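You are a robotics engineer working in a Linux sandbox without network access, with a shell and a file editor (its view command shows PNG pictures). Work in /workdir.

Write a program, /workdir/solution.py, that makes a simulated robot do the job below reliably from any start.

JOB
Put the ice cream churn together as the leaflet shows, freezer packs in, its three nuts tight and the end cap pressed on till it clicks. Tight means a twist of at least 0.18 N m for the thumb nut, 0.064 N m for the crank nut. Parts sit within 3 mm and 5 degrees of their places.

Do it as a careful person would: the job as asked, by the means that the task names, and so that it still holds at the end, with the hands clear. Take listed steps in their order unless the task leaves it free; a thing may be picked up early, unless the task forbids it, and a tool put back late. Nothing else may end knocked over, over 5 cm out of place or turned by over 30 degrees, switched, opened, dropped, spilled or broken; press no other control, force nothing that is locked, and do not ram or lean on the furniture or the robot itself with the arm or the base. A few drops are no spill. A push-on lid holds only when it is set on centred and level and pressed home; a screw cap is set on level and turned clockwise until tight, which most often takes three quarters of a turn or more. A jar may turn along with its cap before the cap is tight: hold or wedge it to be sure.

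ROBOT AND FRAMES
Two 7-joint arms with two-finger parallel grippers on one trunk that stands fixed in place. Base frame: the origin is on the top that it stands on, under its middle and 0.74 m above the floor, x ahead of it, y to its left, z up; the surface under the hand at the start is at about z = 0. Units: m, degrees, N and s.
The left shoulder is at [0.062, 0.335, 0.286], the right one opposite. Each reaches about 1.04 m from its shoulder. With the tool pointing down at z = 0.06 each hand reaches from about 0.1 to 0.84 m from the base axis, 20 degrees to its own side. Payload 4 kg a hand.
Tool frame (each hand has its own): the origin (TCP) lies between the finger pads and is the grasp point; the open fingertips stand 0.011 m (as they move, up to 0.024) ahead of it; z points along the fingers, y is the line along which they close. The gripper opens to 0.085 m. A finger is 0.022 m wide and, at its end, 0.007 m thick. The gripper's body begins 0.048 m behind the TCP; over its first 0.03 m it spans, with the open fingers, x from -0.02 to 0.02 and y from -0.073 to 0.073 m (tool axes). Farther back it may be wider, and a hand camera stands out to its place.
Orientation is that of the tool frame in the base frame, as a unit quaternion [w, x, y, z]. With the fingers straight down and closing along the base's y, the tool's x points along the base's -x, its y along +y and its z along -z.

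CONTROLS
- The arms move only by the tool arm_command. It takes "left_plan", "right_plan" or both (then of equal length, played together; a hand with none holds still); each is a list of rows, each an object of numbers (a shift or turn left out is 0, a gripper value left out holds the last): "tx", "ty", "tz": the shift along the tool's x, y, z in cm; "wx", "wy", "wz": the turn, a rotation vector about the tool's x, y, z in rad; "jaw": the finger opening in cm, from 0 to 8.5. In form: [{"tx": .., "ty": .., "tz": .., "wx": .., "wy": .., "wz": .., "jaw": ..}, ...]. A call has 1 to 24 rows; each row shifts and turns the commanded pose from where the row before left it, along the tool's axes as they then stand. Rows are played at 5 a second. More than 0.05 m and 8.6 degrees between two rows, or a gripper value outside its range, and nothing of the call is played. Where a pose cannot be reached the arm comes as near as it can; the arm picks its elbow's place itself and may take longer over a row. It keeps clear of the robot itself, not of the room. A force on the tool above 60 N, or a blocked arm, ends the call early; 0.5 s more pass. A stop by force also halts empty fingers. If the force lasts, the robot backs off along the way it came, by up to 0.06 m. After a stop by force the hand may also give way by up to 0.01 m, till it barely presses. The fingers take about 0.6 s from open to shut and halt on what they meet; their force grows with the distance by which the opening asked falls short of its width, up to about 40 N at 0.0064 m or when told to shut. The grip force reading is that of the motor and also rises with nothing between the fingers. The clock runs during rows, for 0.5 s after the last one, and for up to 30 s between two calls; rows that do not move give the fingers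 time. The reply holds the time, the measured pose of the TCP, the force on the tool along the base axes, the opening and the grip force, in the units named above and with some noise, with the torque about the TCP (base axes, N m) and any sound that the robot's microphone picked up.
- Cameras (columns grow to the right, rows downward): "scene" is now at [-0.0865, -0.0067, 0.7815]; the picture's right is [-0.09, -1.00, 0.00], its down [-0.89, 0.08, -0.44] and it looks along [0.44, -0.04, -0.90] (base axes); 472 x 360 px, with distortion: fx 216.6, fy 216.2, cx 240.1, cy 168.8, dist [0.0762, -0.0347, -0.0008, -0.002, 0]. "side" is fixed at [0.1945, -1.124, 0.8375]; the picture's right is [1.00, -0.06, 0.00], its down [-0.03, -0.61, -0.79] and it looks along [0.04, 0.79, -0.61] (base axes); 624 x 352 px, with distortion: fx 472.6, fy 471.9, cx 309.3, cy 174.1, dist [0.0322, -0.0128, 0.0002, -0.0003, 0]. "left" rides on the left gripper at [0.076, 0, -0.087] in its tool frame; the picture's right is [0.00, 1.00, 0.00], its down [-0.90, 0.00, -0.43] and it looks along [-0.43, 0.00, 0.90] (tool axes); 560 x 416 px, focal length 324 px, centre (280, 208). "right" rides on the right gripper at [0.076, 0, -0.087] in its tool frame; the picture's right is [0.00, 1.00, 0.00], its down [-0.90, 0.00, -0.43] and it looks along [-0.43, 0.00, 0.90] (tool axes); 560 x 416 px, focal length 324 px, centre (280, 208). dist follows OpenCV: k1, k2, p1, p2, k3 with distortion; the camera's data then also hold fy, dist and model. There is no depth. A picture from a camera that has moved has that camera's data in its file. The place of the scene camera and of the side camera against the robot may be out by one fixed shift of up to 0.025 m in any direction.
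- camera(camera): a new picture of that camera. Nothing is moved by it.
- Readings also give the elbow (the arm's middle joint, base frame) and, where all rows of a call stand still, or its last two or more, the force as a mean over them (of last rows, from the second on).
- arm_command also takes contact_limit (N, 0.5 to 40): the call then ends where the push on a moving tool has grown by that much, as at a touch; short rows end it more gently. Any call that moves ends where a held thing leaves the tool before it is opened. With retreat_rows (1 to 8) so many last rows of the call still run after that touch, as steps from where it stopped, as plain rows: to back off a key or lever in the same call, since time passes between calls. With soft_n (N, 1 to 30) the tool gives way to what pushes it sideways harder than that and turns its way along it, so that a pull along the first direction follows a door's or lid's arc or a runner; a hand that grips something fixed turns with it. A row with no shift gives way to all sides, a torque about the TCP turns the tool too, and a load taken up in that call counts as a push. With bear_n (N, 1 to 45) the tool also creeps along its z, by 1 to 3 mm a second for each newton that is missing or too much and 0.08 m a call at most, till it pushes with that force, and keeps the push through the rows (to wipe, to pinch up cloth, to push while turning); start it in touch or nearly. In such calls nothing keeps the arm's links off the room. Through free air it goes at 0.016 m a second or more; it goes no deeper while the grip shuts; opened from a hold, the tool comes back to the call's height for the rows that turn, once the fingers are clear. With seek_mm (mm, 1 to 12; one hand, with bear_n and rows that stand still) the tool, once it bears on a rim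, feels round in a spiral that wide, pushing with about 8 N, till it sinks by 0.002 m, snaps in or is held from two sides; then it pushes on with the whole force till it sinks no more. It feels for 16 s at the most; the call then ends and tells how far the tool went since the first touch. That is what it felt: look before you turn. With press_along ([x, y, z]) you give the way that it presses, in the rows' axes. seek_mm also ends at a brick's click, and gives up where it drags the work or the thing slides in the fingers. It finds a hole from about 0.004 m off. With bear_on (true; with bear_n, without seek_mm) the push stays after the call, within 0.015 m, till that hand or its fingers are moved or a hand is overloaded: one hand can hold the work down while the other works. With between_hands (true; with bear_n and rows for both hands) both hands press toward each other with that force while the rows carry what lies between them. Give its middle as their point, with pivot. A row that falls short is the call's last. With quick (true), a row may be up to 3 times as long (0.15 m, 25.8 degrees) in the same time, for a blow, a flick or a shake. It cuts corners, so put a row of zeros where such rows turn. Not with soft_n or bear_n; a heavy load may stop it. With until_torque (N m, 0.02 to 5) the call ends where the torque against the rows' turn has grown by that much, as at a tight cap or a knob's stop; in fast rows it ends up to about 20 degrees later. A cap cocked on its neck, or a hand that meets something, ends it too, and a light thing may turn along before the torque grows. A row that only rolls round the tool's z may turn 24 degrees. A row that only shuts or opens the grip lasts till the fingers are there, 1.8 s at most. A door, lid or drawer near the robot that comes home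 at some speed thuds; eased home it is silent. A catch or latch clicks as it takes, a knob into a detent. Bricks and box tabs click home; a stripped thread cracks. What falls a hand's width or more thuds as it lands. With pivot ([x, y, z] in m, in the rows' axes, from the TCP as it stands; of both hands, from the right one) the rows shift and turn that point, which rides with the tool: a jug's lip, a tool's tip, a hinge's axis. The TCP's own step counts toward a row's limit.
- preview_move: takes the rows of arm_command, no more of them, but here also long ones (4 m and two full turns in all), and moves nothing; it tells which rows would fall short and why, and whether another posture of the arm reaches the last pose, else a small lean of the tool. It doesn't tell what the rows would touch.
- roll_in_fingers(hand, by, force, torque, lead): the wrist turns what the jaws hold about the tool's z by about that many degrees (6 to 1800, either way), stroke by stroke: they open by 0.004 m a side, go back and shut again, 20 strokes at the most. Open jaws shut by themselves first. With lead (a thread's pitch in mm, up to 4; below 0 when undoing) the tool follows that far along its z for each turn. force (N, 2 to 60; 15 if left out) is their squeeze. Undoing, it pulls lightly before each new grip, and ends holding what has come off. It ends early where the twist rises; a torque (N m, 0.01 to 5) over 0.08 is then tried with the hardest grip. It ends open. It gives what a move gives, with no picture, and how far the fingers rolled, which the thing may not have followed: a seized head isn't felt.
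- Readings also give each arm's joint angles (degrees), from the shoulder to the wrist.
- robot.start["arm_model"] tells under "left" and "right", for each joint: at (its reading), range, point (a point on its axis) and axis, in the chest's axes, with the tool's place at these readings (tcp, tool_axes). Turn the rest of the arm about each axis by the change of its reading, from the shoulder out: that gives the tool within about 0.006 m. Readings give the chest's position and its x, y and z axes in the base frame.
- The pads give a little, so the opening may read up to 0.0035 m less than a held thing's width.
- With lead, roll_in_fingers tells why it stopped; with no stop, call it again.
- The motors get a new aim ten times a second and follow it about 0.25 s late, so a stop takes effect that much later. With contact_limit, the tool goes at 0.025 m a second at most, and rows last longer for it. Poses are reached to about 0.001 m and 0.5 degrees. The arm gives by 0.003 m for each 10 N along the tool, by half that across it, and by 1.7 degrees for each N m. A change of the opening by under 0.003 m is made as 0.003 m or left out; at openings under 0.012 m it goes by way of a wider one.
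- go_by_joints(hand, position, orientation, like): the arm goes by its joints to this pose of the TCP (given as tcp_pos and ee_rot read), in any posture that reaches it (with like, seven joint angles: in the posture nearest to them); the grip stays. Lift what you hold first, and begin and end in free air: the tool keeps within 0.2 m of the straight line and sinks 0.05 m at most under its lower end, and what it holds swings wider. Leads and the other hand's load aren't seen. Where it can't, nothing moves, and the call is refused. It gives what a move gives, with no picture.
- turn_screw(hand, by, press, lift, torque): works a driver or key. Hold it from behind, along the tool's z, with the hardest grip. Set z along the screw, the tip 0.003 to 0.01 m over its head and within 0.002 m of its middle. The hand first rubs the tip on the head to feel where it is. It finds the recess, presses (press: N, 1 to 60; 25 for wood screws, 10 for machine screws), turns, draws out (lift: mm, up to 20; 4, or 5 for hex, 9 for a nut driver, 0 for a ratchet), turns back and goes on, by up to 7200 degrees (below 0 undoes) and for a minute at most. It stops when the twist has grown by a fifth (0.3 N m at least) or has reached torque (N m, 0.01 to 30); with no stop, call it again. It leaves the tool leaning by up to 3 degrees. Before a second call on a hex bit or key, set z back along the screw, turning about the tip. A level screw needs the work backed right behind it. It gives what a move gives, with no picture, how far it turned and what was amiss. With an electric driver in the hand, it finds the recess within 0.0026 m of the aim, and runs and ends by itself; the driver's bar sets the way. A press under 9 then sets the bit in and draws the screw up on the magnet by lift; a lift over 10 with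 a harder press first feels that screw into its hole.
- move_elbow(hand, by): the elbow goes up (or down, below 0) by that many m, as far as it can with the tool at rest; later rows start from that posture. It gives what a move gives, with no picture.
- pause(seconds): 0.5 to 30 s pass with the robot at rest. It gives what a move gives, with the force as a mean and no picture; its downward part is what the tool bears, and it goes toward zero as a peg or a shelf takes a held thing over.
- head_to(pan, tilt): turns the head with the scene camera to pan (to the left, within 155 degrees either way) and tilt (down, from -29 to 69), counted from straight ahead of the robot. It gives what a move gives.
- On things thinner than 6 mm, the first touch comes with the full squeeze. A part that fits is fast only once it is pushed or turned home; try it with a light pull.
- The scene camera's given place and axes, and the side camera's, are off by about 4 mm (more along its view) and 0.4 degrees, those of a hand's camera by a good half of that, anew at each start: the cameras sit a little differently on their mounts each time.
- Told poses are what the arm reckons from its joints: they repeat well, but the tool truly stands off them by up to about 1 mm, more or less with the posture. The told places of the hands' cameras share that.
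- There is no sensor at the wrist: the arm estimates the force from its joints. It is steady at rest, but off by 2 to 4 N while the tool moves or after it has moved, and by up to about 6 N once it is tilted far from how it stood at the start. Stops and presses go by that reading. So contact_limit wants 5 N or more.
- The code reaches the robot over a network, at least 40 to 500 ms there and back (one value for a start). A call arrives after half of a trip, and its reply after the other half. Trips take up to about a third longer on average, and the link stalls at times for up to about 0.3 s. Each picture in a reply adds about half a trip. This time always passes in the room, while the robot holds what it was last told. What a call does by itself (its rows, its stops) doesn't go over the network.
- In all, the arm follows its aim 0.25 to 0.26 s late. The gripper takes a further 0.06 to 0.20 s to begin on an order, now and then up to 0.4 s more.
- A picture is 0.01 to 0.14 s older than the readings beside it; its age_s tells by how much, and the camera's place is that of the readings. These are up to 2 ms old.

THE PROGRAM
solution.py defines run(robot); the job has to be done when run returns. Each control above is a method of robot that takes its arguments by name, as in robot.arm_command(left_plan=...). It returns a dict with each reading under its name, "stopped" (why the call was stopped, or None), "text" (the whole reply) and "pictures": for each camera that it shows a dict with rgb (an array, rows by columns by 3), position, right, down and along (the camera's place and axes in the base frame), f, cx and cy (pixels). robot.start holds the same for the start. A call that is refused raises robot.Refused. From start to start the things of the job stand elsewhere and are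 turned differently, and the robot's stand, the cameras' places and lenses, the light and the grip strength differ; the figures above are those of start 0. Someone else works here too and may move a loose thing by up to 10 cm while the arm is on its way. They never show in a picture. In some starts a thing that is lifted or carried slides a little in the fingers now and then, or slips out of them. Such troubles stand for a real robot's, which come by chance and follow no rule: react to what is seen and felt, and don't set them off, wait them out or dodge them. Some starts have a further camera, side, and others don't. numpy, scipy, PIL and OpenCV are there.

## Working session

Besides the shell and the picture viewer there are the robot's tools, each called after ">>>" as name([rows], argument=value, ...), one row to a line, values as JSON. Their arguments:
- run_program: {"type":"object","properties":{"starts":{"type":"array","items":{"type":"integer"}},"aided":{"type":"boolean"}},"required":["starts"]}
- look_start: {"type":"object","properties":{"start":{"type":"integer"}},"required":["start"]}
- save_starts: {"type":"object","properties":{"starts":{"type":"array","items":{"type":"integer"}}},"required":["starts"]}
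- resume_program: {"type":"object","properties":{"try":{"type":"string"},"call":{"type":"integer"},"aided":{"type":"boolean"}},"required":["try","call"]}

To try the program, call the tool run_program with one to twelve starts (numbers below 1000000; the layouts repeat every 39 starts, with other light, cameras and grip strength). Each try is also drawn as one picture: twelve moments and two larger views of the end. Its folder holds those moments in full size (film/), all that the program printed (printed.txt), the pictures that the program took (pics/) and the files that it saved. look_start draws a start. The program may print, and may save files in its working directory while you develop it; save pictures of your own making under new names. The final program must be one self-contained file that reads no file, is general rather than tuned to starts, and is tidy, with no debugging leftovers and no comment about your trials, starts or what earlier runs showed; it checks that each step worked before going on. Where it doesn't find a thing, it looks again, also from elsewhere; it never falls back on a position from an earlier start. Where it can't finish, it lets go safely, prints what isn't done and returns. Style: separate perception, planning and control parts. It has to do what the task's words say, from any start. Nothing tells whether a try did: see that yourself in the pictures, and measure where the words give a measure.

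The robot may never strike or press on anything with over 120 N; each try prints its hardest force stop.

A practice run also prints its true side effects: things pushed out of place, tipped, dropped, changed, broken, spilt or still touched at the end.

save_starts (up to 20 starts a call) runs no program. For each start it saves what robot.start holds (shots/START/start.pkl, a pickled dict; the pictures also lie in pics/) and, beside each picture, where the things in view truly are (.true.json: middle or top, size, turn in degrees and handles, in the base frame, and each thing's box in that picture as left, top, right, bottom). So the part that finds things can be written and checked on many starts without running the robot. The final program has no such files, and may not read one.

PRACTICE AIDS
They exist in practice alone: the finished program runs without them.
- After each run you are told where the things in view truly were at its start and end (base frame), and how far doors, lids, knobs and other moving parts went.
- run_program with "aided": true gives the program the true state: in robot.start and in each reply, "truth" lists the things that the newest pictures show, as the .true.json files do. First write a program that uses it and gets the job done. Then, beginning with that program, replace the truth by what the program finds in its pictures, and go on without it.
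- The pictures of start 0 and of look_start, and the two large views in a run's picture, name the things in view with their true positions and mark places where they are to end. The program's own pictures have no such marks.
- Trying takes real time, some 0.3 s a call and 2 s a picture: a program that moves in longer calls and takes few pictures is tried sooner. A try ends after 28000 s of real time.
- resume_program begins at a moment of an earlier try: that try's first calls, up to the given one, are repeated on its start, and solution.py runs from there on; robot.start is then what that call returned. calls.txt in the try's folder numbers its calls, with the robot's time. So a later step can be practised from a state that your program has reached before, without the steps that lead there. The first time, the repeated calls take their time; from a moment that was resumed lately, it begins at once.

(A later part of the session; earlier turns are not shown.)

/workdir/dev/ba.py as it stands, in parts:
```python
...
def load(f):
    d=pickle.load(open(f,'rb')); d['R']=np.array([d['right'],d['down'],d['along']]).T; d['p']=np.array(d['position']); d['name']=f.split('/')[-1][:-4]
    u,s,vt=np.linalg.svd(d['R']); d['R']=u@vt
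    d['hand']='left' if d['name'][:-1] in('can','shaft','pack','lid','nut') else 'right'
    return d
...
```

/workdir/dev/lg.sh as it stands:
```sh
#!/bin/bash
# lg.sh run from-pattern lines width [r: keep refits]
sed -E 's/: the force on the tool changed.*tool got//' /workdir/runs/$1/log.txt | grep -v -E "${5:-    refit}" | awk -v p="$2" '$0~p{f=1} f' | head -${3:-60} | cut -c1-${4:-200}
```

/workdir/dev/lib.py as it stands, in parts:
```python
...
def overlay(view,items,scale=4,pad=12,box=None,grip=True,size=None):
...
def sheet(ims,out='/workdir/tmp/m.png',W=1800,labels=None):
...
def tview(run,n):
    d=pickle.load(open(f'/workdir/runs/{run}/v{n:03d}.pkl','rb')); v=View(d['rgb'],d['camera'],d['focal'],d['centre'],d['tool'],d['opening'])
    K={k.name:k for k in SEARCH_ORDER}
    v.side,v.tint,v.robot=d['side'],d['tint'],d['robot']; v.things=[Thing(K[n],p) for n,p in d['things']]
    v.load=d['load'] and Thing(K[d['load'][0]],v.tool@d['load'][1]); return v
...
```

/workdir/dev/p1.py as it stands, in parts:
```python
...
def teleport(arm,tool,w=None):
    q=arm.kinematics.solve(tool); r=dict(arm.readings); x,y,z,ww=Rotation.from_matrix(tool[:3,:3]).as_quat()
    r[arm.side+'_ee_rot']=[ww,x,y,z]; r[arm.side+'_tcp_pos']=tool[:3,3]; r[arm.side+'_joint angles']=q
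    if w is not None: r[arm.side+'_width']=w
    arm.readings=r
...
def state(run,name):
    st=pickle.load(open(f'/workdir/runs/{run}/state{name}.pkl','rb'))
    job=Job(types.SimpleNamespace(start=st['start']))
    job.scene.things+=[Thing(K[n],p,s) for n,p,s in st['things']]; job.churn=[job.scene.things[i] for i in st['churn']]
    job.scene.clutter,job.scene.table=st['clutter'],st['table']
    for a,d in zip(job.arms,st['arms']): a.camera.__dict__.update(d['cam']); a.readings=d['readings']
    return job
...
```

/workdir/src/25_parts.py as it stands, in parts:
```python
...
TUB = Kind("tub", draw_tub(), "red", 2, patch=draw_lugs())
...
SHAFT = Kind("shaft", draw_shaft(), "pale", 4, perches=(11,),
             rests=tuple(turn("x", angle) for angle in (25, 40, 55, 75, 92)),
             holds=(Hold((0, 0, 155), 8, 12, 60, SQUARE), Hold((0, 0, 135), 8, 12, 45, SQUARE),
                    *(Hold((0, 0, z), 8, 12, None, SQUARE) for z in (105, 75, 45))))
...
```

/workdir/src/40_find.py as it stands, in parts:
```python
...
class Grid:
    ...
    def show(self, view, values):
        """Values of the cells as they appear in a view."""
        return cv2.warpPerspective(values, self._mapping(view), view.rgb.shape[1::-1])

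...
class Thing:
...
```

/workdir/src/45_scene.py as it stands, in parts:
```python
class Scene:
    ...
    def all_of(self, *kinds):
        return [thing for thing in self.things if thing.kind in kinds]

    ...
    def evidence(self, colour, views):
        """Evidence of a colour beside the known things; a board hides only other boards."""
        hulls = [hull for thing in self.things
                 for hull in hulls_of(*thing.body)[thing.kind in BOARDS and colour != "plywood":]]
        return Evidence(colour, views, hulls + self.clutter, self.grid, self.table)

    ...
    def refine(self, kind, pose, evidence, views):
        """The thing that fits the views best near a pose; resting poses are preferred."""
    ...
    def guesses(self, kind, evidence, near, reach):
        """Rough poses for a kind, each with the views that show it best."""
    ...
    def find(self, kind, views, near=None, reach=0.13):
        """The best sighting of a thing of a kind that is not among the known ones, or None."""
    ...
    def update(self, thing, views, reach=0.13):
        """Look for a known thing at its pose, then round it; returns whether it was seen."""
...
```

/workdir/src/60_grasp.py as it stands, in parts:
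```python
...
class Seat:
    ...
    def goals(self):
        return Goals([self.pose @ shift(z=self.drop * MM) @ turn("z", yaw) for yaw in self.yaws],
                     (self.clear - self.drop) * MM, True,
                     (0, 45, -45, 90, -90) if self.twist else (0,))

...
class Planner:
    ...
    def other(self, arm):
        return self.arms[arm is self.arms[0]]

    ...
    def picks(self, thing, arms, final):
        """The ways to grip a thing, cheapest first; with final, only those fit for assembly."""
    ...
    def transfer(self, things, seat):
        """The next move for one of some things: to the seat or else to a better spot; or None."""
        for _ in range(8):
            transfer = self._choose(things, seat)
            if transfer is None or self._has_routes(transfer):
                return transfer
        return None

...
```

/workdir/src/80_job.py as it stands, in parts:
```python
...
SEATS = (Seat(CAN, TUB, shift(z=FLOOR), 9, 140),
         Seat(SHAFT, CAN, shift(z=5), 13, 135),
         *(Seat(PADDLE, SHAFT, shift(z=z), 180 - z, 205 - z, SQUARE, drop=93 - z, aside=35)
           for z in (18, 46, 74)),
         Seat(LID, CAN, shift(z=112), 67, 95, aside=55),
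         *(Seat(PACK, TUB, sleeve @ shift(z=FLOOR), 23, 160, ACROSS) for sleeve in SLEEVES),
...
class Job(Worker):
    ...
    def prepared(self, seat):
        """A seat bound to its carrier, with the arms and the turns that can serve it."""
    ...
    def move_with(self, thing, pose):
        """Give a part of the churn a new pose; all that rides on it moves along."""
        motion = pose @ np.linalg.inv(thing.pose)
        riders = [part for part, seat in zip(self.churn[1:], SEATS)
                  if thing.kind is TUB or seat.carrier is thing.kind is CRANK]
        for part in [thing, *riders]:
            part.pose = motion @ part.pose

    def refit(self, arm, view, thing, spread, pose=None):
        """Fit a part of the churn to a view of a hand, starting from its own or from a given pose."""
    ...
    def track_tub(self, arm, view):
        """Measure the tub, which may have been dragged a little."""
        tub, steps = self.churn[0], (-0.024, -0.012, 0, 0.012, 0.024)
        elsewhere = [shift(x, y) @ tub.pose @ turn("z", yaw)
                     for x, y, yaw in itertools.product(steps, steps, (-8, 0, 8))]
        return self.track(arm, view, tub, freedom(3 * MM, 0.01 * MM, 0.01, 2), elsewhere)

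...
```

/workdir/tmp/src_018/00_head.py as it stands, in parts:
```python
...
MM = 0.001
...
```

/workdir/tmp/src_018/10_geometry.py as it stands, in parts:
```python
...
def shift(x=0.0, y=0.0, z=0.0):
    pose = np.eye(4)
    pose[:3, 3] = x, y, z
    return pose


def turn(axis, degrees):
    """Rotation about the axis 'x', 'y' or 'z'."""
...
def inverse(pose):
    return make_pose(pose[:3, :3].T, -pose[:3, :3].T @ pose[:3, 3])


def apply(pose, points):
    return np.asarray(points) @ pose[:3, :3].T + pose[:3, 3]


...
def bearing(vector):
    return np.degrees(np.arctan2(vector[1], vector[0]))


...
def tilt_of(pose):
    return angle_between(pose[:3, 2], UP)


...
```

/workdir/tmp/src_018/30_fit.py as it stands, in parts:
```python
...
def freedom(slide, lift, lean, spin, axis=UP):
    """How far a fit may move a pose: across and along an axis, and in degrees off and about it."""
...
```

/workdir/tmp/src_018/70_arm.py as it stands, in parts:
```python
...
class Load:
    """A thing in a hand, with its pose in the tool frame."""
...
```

```bash
cd /workdir/dev; export OMP_NUM_THREADS=1 OPENBLAS_NUM_THREADS=1; cat > tmp1.py <<'E'
from p1 import *
run='018_start39'; job=state(run,'02'); sc=job.scene; sc.things.remove(sc.all_of(SHAFT)[0])
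vs=[tview(run,n) for n in range(17,21)]; t0=time.time()
ev=sc.evidence(SHAFT.colour,vs); near=np.array([0.44,0.14,0])
for pose,seen in sc.guesses(SHAFT,ev,near,0.25):
    t=sc.refine(SHAFT,pose,ev,seen); print(apply(pose,SHAFT.shape.middle),round(tilt_of(pose)),'->',t.middle,round(tilt_of(t.pose)),t.score)
t=sc.find(SHAFT,vs,near,0.25); print(t.middle,tilt_of(t.pose),t.score,time.time()-t0)
sheet([overlay(v,[t.body],scale=1.4,box=np.array([0,0,560,416])) for v in vs],W=1600)
E
python tmp1.py; cat ../src/40_find.py | sed -n 60,209p
```

```text
[0.3872 0.0396 0.0709] 40 -> [0.3887 0.0429 0.065 ] 43 0.6223400306454122
[0.3854 0.036  0.0709] 40 -> [0.3802 0.0337 0.0682] 42 0.41687485375949
[0.3908 0.0432 0.0709] 40 -> [0.3885 0.0434 0.067 ] 43 0.5947305443757308
[0.3746 0.0216 0.0828] 25 -> [0.3728 0.0247 0.0792] 29 0.3573638745881214
[0.3854 0.036  0.0709] 40 -> [0.3886 0.0384 0.0761] 42 0.42254008550172545
[0.3854 0.036  0.0541] 55 -> [0.3846 0.0389 0.0603] 50 0.5145747763056427
[0.3887 0.0429 0.065 ] 43.25744916720992 0.6223400306454122 11.177181243896484
    for outline in outlines:
        corners = (np.clip(outline, -2000, 2000) * 16).astype(np.int32)
        cv2.fillConvexPoly(mask, cv2.convexHull(corners), 1, shift=4)
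    return mask


def silhouette(view, hulls, grow=0):
    """Mask of convex point sets in a view."""
    ahead = [hull for hull in hulls if view.local(hull)[:, 2].max() > 0.02]
    mask = fill_hulls(view.rgb.shape[:2], [view.project(hull) for hull in ahead])
    return cv2.dilate(mask, np.ones((2 * grow + 1, 2 * grow + 1), np.uint8))


def hulls_of(shape, pose):
    return [apply(pose, hull) for hull in shape.hulls]


class Grid:
    """Square cells in a level plane about a middle point; columns run along x and rows along y."""

    def __init__(self, middle, half, cell):
        counts = np.ceil(np.broadcast_to(half, 2) / cell).astype(int)
        self.cell, self.size = cell, tuple(2 * counts[::-1] + 1)
        self.corner = np.array(middle, float) - np.r_[counts * cell, 0]

    def point(self, row, column):
        return self.corner + np.array([column, row, 0]) * self.cell

    def peak(self, values):
        return self.point(*np.unravel_index(values.argmax(), values.shape))

    def _mapping(self, view):
        rays = view.camera[:3, :3].T @ np.c_[np.eye(3)[:, :2] * self.cell, self.corner - view.eye]
        return np.r_[rays[:2] * view.focal + np.outer(view.centre, rays[2]), rays[2:]]

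    def sample(self, view, image):
        """An image of a view, laid onto the plane."""
        return cv2.warpPerspective(image, self._mapping(view), self.size[::-1],
                                   flags=cv2.INTER_LINEAR | cv2.WARP_INVERSE_MAP)

    def show(self, view, values):
        """Values of the cells as they appear in a view."""
        return cv2.warpPerspective(values, self._mapping(view), view.rgb.shape[1::-1])

    def shadow(self, hulls, eye):
        """The cells that convex point sets cover as seen from the eye."""
        rays = [hull - eye for hull in hulls]
        cast = [eye + ray * (self.corner[2] - eye[2]) / np.minimum(ray[:, 2:], -0.02)
                for ray in rays]
        return fill_hulls(self.size, [(hull - self.corner)[:, :2] / self.cell for hull in cast])


class Evidence:
    """Where a colour shows in some views, within the table and beside known bodies."""

    def __init__(self, colour, views, hulls, grid, table):
        self.views = list(views)
        self.open = {view: (grid.show(view, table) > silhouette(view, hulls + view.robot, 2))
                     .astype(np.float32) for view in views}
        self.colour = {view: colour_map(view, colour) * self.open[view] for view in views}

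    def share(self, grid):
        """For each cell, the share of the views that show the colour there."""
        seen = sum(grid.sample(view, self.open[view]) for view in self.views)
        return sum(grid.sample(view, self.colour[view]) for view in self.views) / (seen + 0.3)

    def best_views(self, points, count):
        """The nearest views among those that show most of the points."""
        def merit(view):
            pixels = view.project(points)
            column, row = pixels[view.frames(pixels)].astype(int).T
            distance = np.linalg.norm(points.mean(0) - view.eye)
            return self.open[view][row, column].sum() / len(points) / distance
        merits = {view: merit(view) for view in self.views}
        ranked = sorted(self.views, key=merits.get, reverse=True)
        return [view for view in ranked[:count] if merits[view] > 0.15 * merits[ranked[0]]]

    def match(self, patch, pose, views):
        """How well a patch is filled with the colour, less how much of it spills round the patch."""
        totals = np.zeros((2, 2))
        for view in views:
            inside = silhouette(view, hulls_of(patch, pose))
            near, far = (cv2.dilate(inside, np.ones((n, n), np.uint8)) for n in (3, 9))
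            for total, mask in zip(totals, (inside > 0, far > near)):
                seen = max(self.open[view][mask].sum(), 0.5 * mask.sum())
                total += self.colour[view][mask].sum(), seen
        filled, spilt = totals[:, 0] / (totals[:, 1] + 15)
        return filled - spilt


@dataclass(eq=False)
class Thing:
    kind: Kind
    pose: np.ndarray
    score: float = 0.0

    @property
    def body(self):
        return self.kind.shape, self.pose

    @property
    def middle(self):
        return apply(self.pose, self.kind.shape.middle)


@lru_cache(maxsize=None)
def attitudes(kind):
    """The rotations in which a kind is looked for."""
    step = 15 if kind.shape.radius < 0.08 else 6
    found = []
    for rest in kind.rests:
        period = 360 if abs(rest[2, 2]) < 0.999 else 360 // kind.turns if kind.turns else 1
        found += [turn("z", yaw) @ rest for yaw in range(0, period, step if kind.turns else 20)]
    return found


def lowest(shape, pose):
    return apply(pose, shape.corners)[:, 2].min()


def set_on(shape, pose, level):
    return raised(pose, level - lowest(shape, pose))


def centred(shape, attitude, point):
    """The pose of a shape in an attitude with its middle at a point."""
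    return shift(*point - apply(attitude, shape.middle)) @ attitude


def guess_poses(kind, evidence, spot, level):
    """Poses near a spot, best first, in which the kind's outline covers the most of its colour."""
    patch = kind.patch
    slack = 0.01 + 0.8 * np.linalg.norm((patch.high - patch.low)[:2]) / 2
    cell = np.clip(patch.radius / 25, 0.8 * MM, 4 * MM)
    views = evidence.best_views(spot + 0.5 * np.r_[np.eye(3), -np.eye(3)] * slack, 3)
    if not views:
        return []
    stamp = Grid(spot, 1.2 * patch.radius, cell)
    window = Grid(spot, 1.2 * patch.radius + slack, cell)
    fields = [window.sample(view, evidence.colour[view] - 0.4 * evidence.open[view])
              for view in views]
    guesses = []
    for attitude in attitudes(kind):
        pose = set_on(kind.shape, centred(patch, attitude, spot), level)
        hulls = hulls_of(patch, pose)
        votes = sum(cv2.matchTemplate(values, stamp.shadow(hulls, view.eye).astype(np.float32),
                                      cv2.TM_CCORR) for view, values in zip(views, fields))
        offset = window.peak(votes) - stamp.corner
        guesses.append((votes.max(), shift(*offset) @ pose))
    return [pose for _, pose in sorted(guesses, key=lambda guess: -guess[0])]
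```

View /workdir/tmp/m.png

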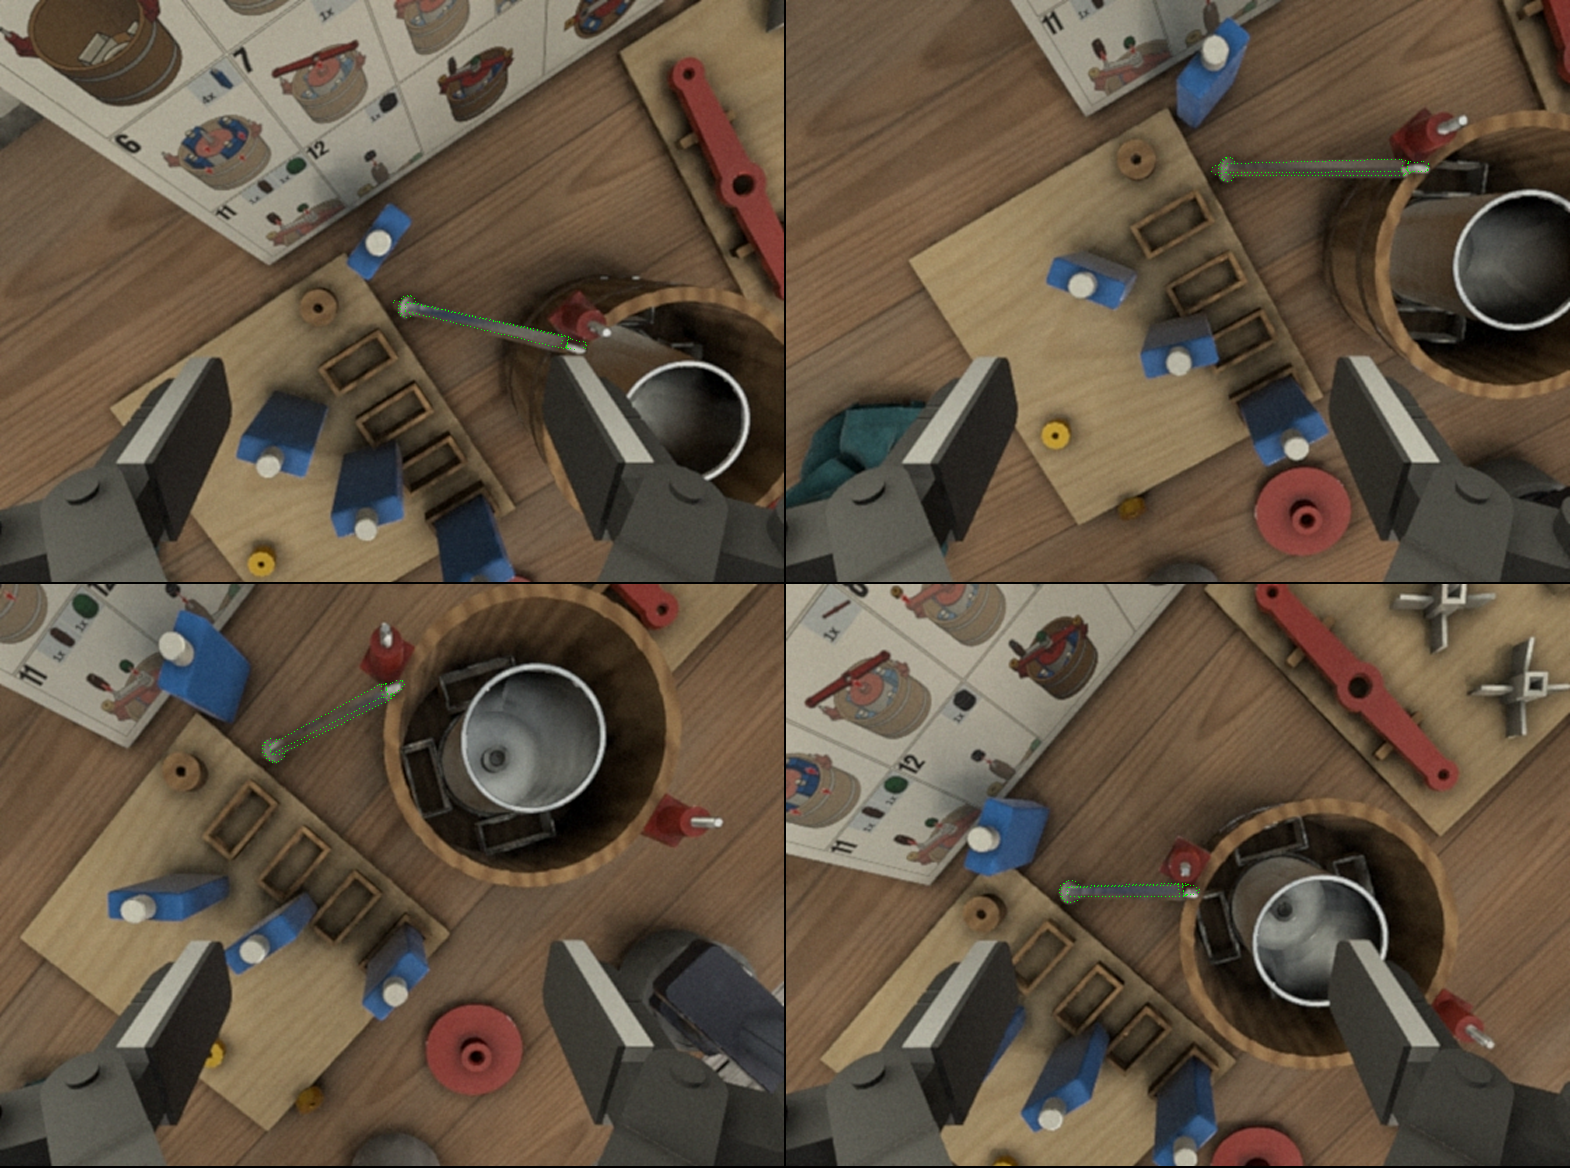

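```bash
cd /workdir/dev; export OMP_NUM_THREADS=1 OPENBLAS_NUM_THREADS=1; cat > tmp1.py <<'E'
from p1 import *
run='018_start39'; job=state(run,'02'); sc=job.scene; sc.things.remove(sc.all_of(SHAFT)[0])
vs=[tview(run,n) for n in range(17,21)]; near=np.array([0.44,0.14,0])
t=sc.find(SHAFT,vs,near,0.25); sc.things.append(t); print(t.pose)
seat=job.prepared(SEATS[1]); t0=time.time(); tr=job.planner.transfer([t],seat)
print(tr and (tr.pick.arm.side,tr.pick.hold.point,tr.pick.pitch,tr.cost,tr.goals.final,tr.pick.tool),time.time()-t0)
print(sc.update(t,vs[:1]),t.middle,tilt_of(t.pose),t.score)
print(sc.update(t,vs[:2]),t.middle,tilt_of(t.pose),t.score)
for run,st,ns in (('018_start44','13',(60,61,62,63,64)),('018_start46','17',(80,81,82,83))):
  for n in ns:
    try: job=state(run,st); v=tview(run,n)
    except Exception as e: print(e); continue
    arm=job.arms[v.side=='right']; tub=[t for t in v.things if t.kind is TUB][0]; job.move_with(job.churn[0],tub.pose); teleport(job.other(arm),job.other(arm).parking)
    if v.load: arm.load=Load(v.load,v.load.kind.holds[0],inverse(v.tool)@v.load.pose)
    f=job.refit(arm,v,job.churn[0],freedom(3*MM,0.01*MM,0.01,2))
    t0=time.time(); r=job.track_tub(arm,v); print(run,n,r,round(f.support,2),f.count,(job.churn[0].pose-tub.pose)[:3,3]*1000,bearing(job.churn[0].pose[:3,0])-bearing(tub.pose[:3,0]),job.churn[0].pose[:3,3],round(time.time()-t0,1))
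E
python tmp1.py; cd ..; grep -h -i '"name": "tub\|^tub' -A3 runs/018_start44/*.json 2>/dev/null | head; ls runs/018_start44 | grep -v '^v'
```

```text
[[ 0.7493  0.5211 -0.4087  0.4255]
 [-0.6578  0.5145 -0.5501  0.0924]
 [-0.0764  0.681   0.7283 -0.0005]
 [ 0.      0.      0.      1.    ]]
None 10.649000644683838
True [0.3689 0.0356 0.007 ] 91.78420789362377 0.6908391573413422
True [0.3879 0.0416 0.0653] 42.81997089916643 0.6520242384586655
018_start44 60 True 0.66 193 [ 0.0191 -0.3049 -0.0002] 0.12874644462183937 [ 0.2797  0.1579 -0.    ] 0.0
018_start44 61 True 0.63 189 [ 0.0291 -0.0692 -0.0002] 0.034973683604789585 [ 0.2797  0.1579 -0.    ] 0.0
018_start44 62 True 0.38 137 [  5.9946 -12.2276  -0.    ] -5.513105920068938 [ 0.2857  0.1457 -0.    ] 2.2
018_start44 63 False 0.27 230 [ 0. -0.  0.] 0.0 [ 0.2797  0.1579 -0.    ] 2.3
018_start44 64 False 0.24 262 [ 0. -0.  0.] 0.0 [ 0.2797  0.1579 -0.    ] 2.3
[Errno 2] No such file or directory: '/workdir/runs/018_start46/state17.pkl'
[Errno 2] No such file or directory: '/workdir/runs/018_start46/state17.pkl'
[Errno 2] No such file or directory: '/workdir/runs/018_start46/state17.pkl'
[Errno 2] No such file or directory: '/workdir/runs/018_start46/state17.pkl'
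calls.txt
film
film.png
log.txt
pics
printed.txt
solution.py
state01.pkl
state02.pkl
state03.pkl
state04.pkl
state05.pkl
state06.pkl
state07.pkl
state08.pkl
state09.pkl
state10.pkl
state11.pkl
state12.pkl
state13.pkl
state13r.pkl
state13rr.pkl
state13rrr.pkl
state13rrrr.pkl
state13rrrrr.pkl
state13rrrrrr.pkl
```

```bash
cd /workdir/dev; export OMP_NUM_THREADS=1 OPENBLAS_NUM_THREADS=1; cat t8.py; cat > tmp1.py <<'E'
from p1 import *
run='018_start39'; job=state(run,'02'); sc=job.scene; sc.things.remove(sc.all_of(SHAFT)[0])
P=np.array([[ 0.7493,0.5211,-0.4087,0.4255],[-0.6578,0.5145,-0.5501,0.0924],[-0.0764,0.681,0.7283,-0.0005],[0,0,0,1]]); u,s,vt=np.linalg.svd(P[:3,:3]); P[:3,:3]=u@vt
t=Thing(SHAFT,P); sc.things.append(t)
for p in job.planner.picks(t,job.arms,False): print(p.arm.side,p.hold.point,p.pitch,round(p.cost,1),round(180-tilt_of(p.tool)))
show('018_start44',[61,62,63,64],scale=0.75)
E
python tmp1.py; cd ..; dev/lg.sh 018_start44 "step 12" 30 200
```

```text
# why no pick: t8.py case
import sys; names=sys.argv[1:]; sys.argv=sys.argv[:1]
from mock import *
from collections import Counter
def why(job,t,verbose=True):
  pl=job.planner; part=squared(t); own=apply(part,t.kind.shape.fine); C=Counter()
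  for arm in job.arms:
    space=pl.space(arm,t.middle,[t])
    for hi,hold in enumerate(t.kind.holds):
      for az,pitch in itertools.product(hold.azimuths,PITCHES):
        tool=part@grasp_pose(hold,az,pitch); slope=180-tilt_of(tool)
        if slope>62 or abs(tool[2,1])>.45: continue
        qs=[arm.kinematics.solve(p) for p in(tool,tool@shift(z=-STANDOFF),raised(tool,.06))]
        if any(q is None for q in qs): C[arm.side,'ik']+=1; continue
        ar=min(space.arm_room(arm.kinematics,q) for q in qs)
        pk=Pick(arm,hold,pitch,part,tool); ok=pl._make_room(pk,space,own)
        C[arm.side,'ok' if ok else 'no']+=1
        if verbose and C[arm.side,'ok']+C[arm.side,'no']<14: print(' ',arm.side,hi,az,pitch,f'slope {slope:.0f} ptp {np.ptp(qs,axis=0).max():.0f} arm {ar*1000:.0f} bite {pk.bite*1000:.1f}','hand',[round(space.hand_room(pk.tool@shift(z=-b),(hold.width+8)*MM)*1000) for b in(0,.02,.045,.07)],'own',round(hand_solid(round(hold.width+8)).distance(pk.tool,own)*1000),ok)
  print(C)
if __name__=='__main__':
  for nm in names:
    job=case(nm); seat=SEATS[job.step]; t=max(job.loose(seat.kind),key=lambda t:tilt_of(t.pose)); print('==',nm,t.kind.name,f3(t.middle),tilt_of(t.pose)); why(job,t)
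left (0, 0, 105) -52 4.6 10
left (0, 0, 45) -52 4.6 10
left (0, 0, 75) -52 4.7 10
right (0, 0, 105) -52 5.0 10
right (0, 0, 45) -52 5.0 10
right (0, 0, 75) -52 5.0 10
left (0, 0, 45) -45 5.1 5
left (0, 0, 105) -60 5.4 17
left (0, 0, 75) -60 5.4 17
left (0, 0, 105) 60 5.5 17
right (0, 0, 45) -45 5.5 5
right (0, 0, 105) -60 5.8 17
right (0, 0, 75) -60 5.8 17
left (0, 0, 105) 52 6.1 10
left (0, 0, 105) -75 7.2 32
left (0, 0, 105) 75 7.4 32
left (0, 0, 105) -45 7.7 5
right (0, 0, 105) -45 8.1 5
left (0, 0, 75) -75 8.6 32
left (0, 0, 75) 75 8.9 32
left (0, 0, 45) -60 9.4 17
left (0, 0, 45) 60 9.5 17
right (0, 0, 45) -60 9.8 17
left (0, 0, 105) 90 12.8 47
left (0, 0, 105) -90 14.5 47
left (0, 0, 135) 90 15.0 47
left (0, 0, 135) -90 15.4 47
== step 12 thumb nut call 282 t 617 real 887 rss 211
  plan left [285.5 550.0 15.0] pitch 0 hold 0 cost 1.11 final 0.4s
  update v50 thumb nut True [-0.3 -0.2 0.0][-0.0 -0.0 -0.0] tilt 2.99e-05 score 0.86
  plan left [285.1 549.9 15.0] pitch 0 hold 0 cost 0.672 final 0.3s
  close left w 25.1
  grip 291 w 25.1 [0.7 -0.6 0.3][-0.0 0.1 0.0]
  inhand v51 [-1.1 0.1 1.0][0.0 -0.6 0.0] sup 0.724 140
  # 298 arm_ l {'contact_limit': 7} F [-1.8 0.7 1.9]  stopped in row 2 (left hand)
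  lower True short 8.29 [-1.0 -0.1 8.3][-0.0 0.2 0.0]
  inhand v52 [-0.1 0.1 -0.0][0.0 -0.5 0.0] sup 0.715 135
  roll (540 False) True [-0.4 1.0 -1.0][0.3 -0.5 -0.1] z 193 t 696
  roll (540 False) True [-0.7 0.4 -1.2][0.4 0.3 -0.5] z 190 t 743
  roll (540 False) True [-0.5 0.3 -1.6][0.2 -0.3 -0.1] z 188 t 790
  roll (540 False) True [0.2 0.1 -1.1][0.2 0.5 -0.1] z 187 t 837
  # 312 roll l {'by': 540, 'force': 15, 'torque': 0.22, 'lead': 1.0} F [-1.3 0.2 1.7]  fingers rolled: 265.0|strokes: 4|stopped: the twist at the wrist rose to the torque asked for
  roll (265 True) True [0.0 1.3 -1.7][-0.3 -0.3 -48.9] z 182 t 870
  # 315 roll l {'by': 60, 'force': 15, 'torque': 0.29700000000000004, 'lead': 1.0} F [-0.1 0.3 1.5]  fingers rolled: 60.0|strokes: 3
  roll (60 False) True [-0.4 0.6 -0.3][0.1 -0.2 -59.2] z 184 t 886
  measure v58 thumb nut [0.3 0.6 -0.9][0.3 -0.0 0.0] sup 0.703 109
== step 13 thumb nut call 317 t 888 real 1383 rss 211
  plan left [225.6 549.9 15.0] pitch 0 hold 0 cost 1.94 final 0.2s
  update v59 thumb nut True [-0.9 0.3 -0.0][-0.0 0.0 -0.0] tilt 3.88e-05 score 0.846
  plan left [224.7 550.3 15.0] pitch 0 hold 0 cost 1.84 final 0.2s
  close left w 26
  grip 323 w 26 [-0.7 -0.7 -0.0][0.2 0.1 0.3]
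  inhand v60 [-0.5 0.0 0.1][-0.0 -0.1 -0.0] sup 0.699 148
  # 331 arm_ l {'contact_limit': 7} F [1.4 -0.5 3.0]  stopped in row 2 (left hand)
  lower False short 9.25 [0.2 -0.5 9.2][-0.0 0.1 -0.0]
  inhand v61 [0.0 0.0 0.0][-0.0 0.0 -0.0] sup 0.702 148
  # 338 arm_ l {'contact_limit': 7} F [0.4 0.2 1.5]  stopped in row 2 (left hand)
```

View /workdir/tmp/m.png

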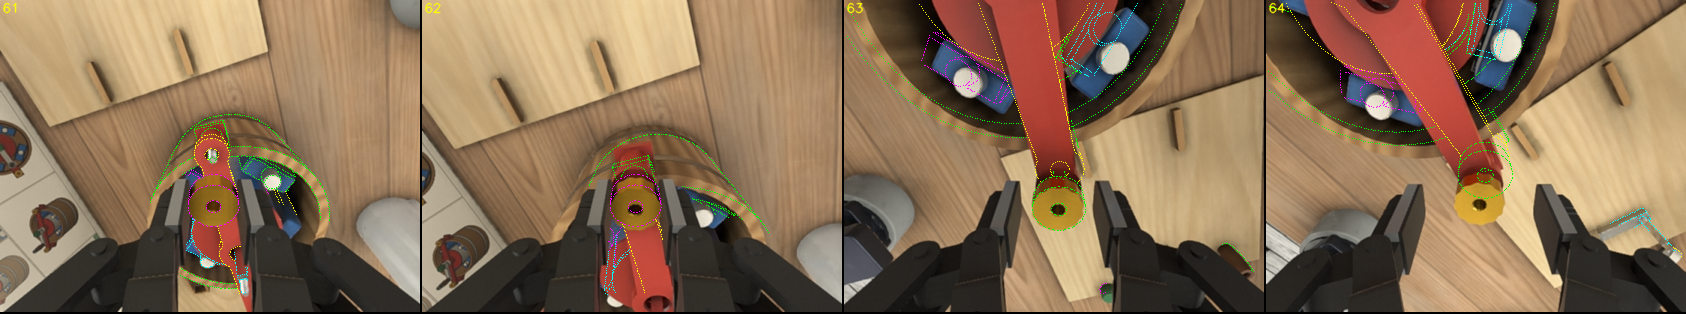

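```bash
cd /workdir/dev; export OMP_NUM_THREADS=1 OPENBLAS_NUM_THREADS=1; cat > tmp1.py <<'E'
from p1 import *
run='018_start44'; ims=[]
for n in (53,54,55,56,57,63,64):
    job=state(run,'13' if n>60 else '12'); v=tview(run,n); arm=job.arms[v.side=='right']; tub=job.churn[0]; teleport(job.other(arm),job.other(arm).parking)
    if v.load: arm.load=Load(v.load,v.load.kind.holds[0],inverse(v.tool)@v.load.pose)
    steps=(-0.024,-0.012,0,0.012,0.024); sp=freedom(3*MM,0.01*MM,0.01,2)
    fits=[job.refit(arm,v,tub,2*sp,shift(x,y)@tub.pose@turn('z',yaw)) for x,y,yaw in itertools.product(steps,steps,(-8,0,8))]
    fits.sort(key=lambda f:-f.support)
    print(n,bool(v.load),[(round(f.support,2),f.count,((f.pose-tub.pose)[:2,3]*1000).round().tolist(),round(bearing(f.pose[:3,0])-bearing(tub.pose[:3,0]))) for f in fits[:4]])
    if n in(54,63,64): ims.append(overlay(v,[(TUB.shape,fits[0].pose)],scale=1,box=np.array([0,0,560,416])))
sheet(ims)
E
python tmp1.py; sed -n 1,189p ../src/30_fit.py
```

```text
53 False [(0.59, 198, [0.0, -0.0], 0), (0.58, 199, [0.0, -0.0], 0), (0.58, 203, [0.0, -0.0], 0), (0.58, 201, [0.0, -0.0], 0)]
54 False [(0.6, 192, [0.0, -1.0], 0), (0.6, 191, [1.0, -1.0], 0), (0.6, 191, [1.0, -1.0], 0), (0.59, 189, [0.0, -1.0], 0)]
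55 False [(0.57, 191, [1.0, -1.0], 0), (0.57, 192, [1.0, -1.0], 0), (0.57, 191, [0.0, -1.0], 0), (0.56, 194, [-0.0, 0.0], 0)]
56 False [(0.57, 191, [1.0, -1.0], 0), (0.57, 189, [1.0, -1.0], 0), (0.57, 190, [1.0, -1.0], 0), (0.56, 193, [-0.0, 0.0], 0)]
57 False [(0.64, 215, [-0.0, -0.0], 0), (0.61, 215, [-0.0, -0.0], 6), (0.6, 212, [-0.0, -0.0], 1), (0.6, 222, [-0.0, -0.0], 8)]
63 False [(0.5, 258, [6.0, -12.0], -7), (0.5, 254, [6.0, -12.0], -1), (0.5, 247, [6.0, -12.0], 3), (0.49, 236, [6.0, -12.0], 7)]
64 False [(0.45, 297, [3.0, -15.0], 4), (0.44, 298, [3.0, -15.0], 4), (0.43, 299, [3.0, -15.0], 4), (0.42, 291, [3.0, -15.0], -2)]


# ======================================================================================
# Perception: fitting shapes to the edges in pictures
# ======================================================================================

class View:
    """A picture with the pose of its camera (x right, y down, z along the view)."""

    def __init__(self, rgb, camera, focal, centre, tool=None, opening=0.0):
        self.rgb, self.camera, self.focal, self.centre = rgb, camera, focal, np.array(centre)
        self.tool, self.opening = tool, opening
        self.tint, self.robot = None, []

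    @property
    def eye(self):
        return self.camera[:3, 3]

    def local(self, points):
        return (points - self.eye) @ self.camera[:3, :3]

    def project(self, points):
        """Pixels of points; the middle of the first pixel is at (0, 0)."""
        local = self.local(points)
        return local[..., :2] / np.maximum(local[..., 2:], 0.01) * self.focal + self.centre

    def ray(self, pixel):
        return unit(self.camera[:3, :3] @ np.r_[(pixel - self.centre) / self.focal, 1])

    def at_height(self, pixel, height):
        ray = self.ray(pixel)
        return self.eye + ray * (height - self.eye[2]) / min(ray[2], -0.05)

    def frames(self, pixels, margin=0):
        size = np.array(self.rgb.shape[1::-1])
        return ((pixels >= margin) & (pixels <= size - 1 - margin)).all(-1)

    def hidden(self, points, bodies, slack=1.5 * MM):
        """Which points lie behind one of the bodies, given as (shape, pose)."""
        covered = np.zeros(len(points), bool)
        for shape, pose in bodies:
            eye = apply(inverse(pose), self.eye)
            rays = apply(inverse(pose), points) - eye
            reach = np.linalg.norm(rays, axis=1)
            along = np.clip(rays @ (shape.middle - eye) / reach ** 2, 0, 1)
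            miss = np.linalg.norm(eye + along[:, None] * rays - shape.middle, axis=1)
            near = np.flatnonzero((miss < shape.radius) & ~covered)
            if not len(near):
                continue
            a, b, c = (shape.triangles - eye).transpose(1, 0, 2)
            planes = np.stack([np.cross(b, c), np.cross(c, a), np.cross(a, b)])
            volume = (planes[0] * a).sum(1)
            front = volume < -1e-13
            planes = (planes[:, front] / volume[front, None]).astype(np.float32)
            u, v, w = planes @ rays[near].T.astype(np.float32)
            beyond = (reach[near] / (reach[near] - slack)).astype(np.float32)
            covered[near] = ((np.minimum(np.minimum(u, v), w) >= 0) & (u + v + w > beyond)).any(0)
        return covered


class Contours:
    """The lines of a shape that show in a view, and the edge strength found across them."""

    STEP = 0.5
    PLAIN = 0.12

    def __init__(self, shape, pose, view, blockers, reach, most=500):
        points, tangents = shape.contours(apply(inverse(pose), view.eye))
        points, tangents = apply(pose, points), tangents @ pose[:3, :3].T
        pixels = view.project(points)
        length = np.linalg.norm(view.project(points + shape.spacing * tangents) - pixels, axis=1)
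        share = np.minimum(length / 2.5, 1) * view.frames(pixels, 3)
        share *= min(1, 2 * most / max(share.sum(), 1))
        keep = np.flatnonzero(np.diff(np.floor(np.cumsum(share)), prepend=0) > 0)
        keep = keep[~view.hidden(points[keep], [(shape, pose), *blockers])]
        points, tangents, self.pixels = points[keep], tangents[keep], pixels[keep]
        along = unit(view.project(points + 1e-4 * tangents) - self.pixels)
        self.normals = along[:, ::-1] * [-1, 1]
        self.points, self.view = points, view
        local = view.local(points)
        slope = np.c_[self.normals, -(self.normals * local[:, :2]).sum(1) / local[:, 2]]
        slope = (slope * view.focal / local[:, 2:]) @ view.camera[:3, :3].T
        lever = points - apply(pose, shape.middle)
        self.jacobian = np.c_[slope, np.cross(lever, slope)]
        self.strength = self._strength(view.rgb, along, reach)

    def _strength(self, rgb, along, reach):
        """Contrast of edges parallel to each line, at half-pixel steps across it."""
        offsets = np.arange(-reach - 1, reach + 1.1, self.STEP)
        if not len(along):
            return np.zeros((0, len(offsets) - 4), np.float32)
        line = self.pixels[:, None] + offsets[:, None] * self.normals[:, None]
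        grid = np.concatenate([line + k * along[:, None] for k in (-1.2, 0, 1.2)])
        colours = cv2.remap(rgb, grid.astype(np.float32), None, cv2.INTER_CUBIC,
                            borderMode=cv2.BORDER_REPLICATE).astype(np.float32)
        before, on, after = colours.reshape(3, len(along), -1, 3)
        mean = (before + on + after) / 3
        mix = np.float32([[0.33, 0.9, 0.5], [0.34, -0.9, 0.5], [0.33, 0, -1]])
        across = (((mean[:, 3:-1] - mean[:, 1:-3]) @ mix) ** 2).sum(-1)
        lengthwise = ((((after - before)[:, 2:-2] / 2.4) @ mix) ** 2).sum(-1)
        level = mean.mean((1, 2))[:, None] + 25
        return np.sqrt(np.maximum(across - 2 * lengthwise, 0)) / level * 4


def softened(strength):
    return strength / (strength + Contours.PLAIN)


def search_step(strength, jacobian, spread, random):
    """The pose step, within spread, that lays the lines on the most edges (cross-entropy search)."""
    count, width = strength.shape
    rows = np.arange(count)[:, None] * width
    value = softened(strength)
    value -= 0.5 * value.mean(1, keepdims=True)
    scaled = (jacobian @ spread / Contours.STEP).astype(np.float32)
    mean, root = np.zeros(spread.shape[1]), np.eye(spread.shape[1])
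    for _ in range(5):
        blur = np.sqrt(((scaled @ root) ** 2).sum(1).mean()) / 4
        table = cv2.GaussianBlur(value, (0, 1), max(blur, 0.5), borderType=cv2.BORDER_CONSTANT)
        table[:, [0, -1]] = 0
        steps = mean + random.standard_normal((200, len(mean))) @ root.T
        steps[0] = mean
        columns = np.clip(scaled @ steps.T.astype(np.float32) + width / 2, 0, width - 1)
        scores = table.ravel()[rows + columns.astype(int)].mean(0) - 0.002 * (steps ** 2).sum(1)
        best = steps[np.argsort(-scores)[:20]]
        mean = best[:8].mean(0)
        root = np.linalg.cholesky((best - mean).T @ (best - mean) / 20 + 0.1 * root @ root.T)
    return mean


def nearest_edges(strength, expected, tolerance):
    """Offset in pixels and weight of the best edge near the expected offset on each line."""
    count, width = strength.shape
    offsets = (np.arange(1, width - 1) - (width - 1) / 2) * Contours.STEP
    left, middle, right = strength[:, :-2], strength[:, 1:-1], strength[:, 2:]
    peaks = (middle >= left) & (middle > right)
    weights = softened(middle) ** 2 * peaks
    weights = weights * np.exp(-0.5 * ((offsets - expected[:, None]) / tolerance) ** 2)
    best = np.arange(count), weights.argmax(1)
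    curve = np.minimum(left[best] - 2 * middle[best] + right[best], -1e-6)
    fine = np.clip((left[best] - right[best]) / (2 * curve), -0.5, 0.5)
    return offsets[best[1]] + fine * Contours.STEP, weights[best]


def freedom(slide, lift, lean, spin, axis=UP):
    """How far a fit may move a pose: across and along an axis, and in degrees off and about it."""
    basis = swing(UP, axis)[:3, :3]
    spread = np.zeros((6, 6))
    spread[:3, :3] = basis * [slide, slide, lift]
    spread[3:, 3:] = basis * np.radians([lean, lean, spin])
    return spread


@dataclass
class Fit:
    pose: np.ndarray
    support: float
    count: int


def fit_shape(shape, pose, views, spread, blockers=(), search=True, rounds=2):
    """Move the pose, within about spread, till the shape's lines lie on edges in all views."""
    random = np.random.default_rng(1)
    start, total = pose, np.zeros(6)
    pivot = shift(*apply(pose, shape.middle))
    support, count = 0.0, 0
    for stage in range(-search, rounds):
        nearest = max(min(np.linalg.norm(pivot[:3, 3] - view.eye) for view in views), 0.05)
        travel = np.abs(spread[:3]).max() + 0.6 * np.abs(spread[3:]).max() * shape.radius
        wide = int(np.clip(2.5 * travel * views[0].focal / nearest, 4, 24))
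        lines = [Contours(shape, pose, view, [*blockers, *gripper_bodies(view)],
                          wide if stage < 0 else 4, 250 if stage < 0 else 500) for view in views]
        strength = np.concatenate([line.strength for line in lines])
        jacobian = np.concatenate([line.jacobian for line in lines])
        count = len(strength)
        if count < 12:
            return Fit(start, 0.0, count)
        if stage < 0:
            total = search_step(strength, jacobian, spread, random)
        else:
            scaled, step = jacobian @ spread, np.zeros(6)
            for tolerance in (1.3, 1.0, 0.7, 0.7):
                offsets, weights = nearest_edges(strength, scaled @ step, tolerance)
                weighted = scaled.T * weights * min(1, 60 / count)
                step = np.linalg.solve(weighted @ scaled + np.eye(6), weighted @ offsets - total)
            total = total + step
            support = float(np.sqrt(weights).mean())
        pose = pivot @ nudge(spread @ total) @ inverse(pivot) @ start
    return Fit(pose, support, count)
```

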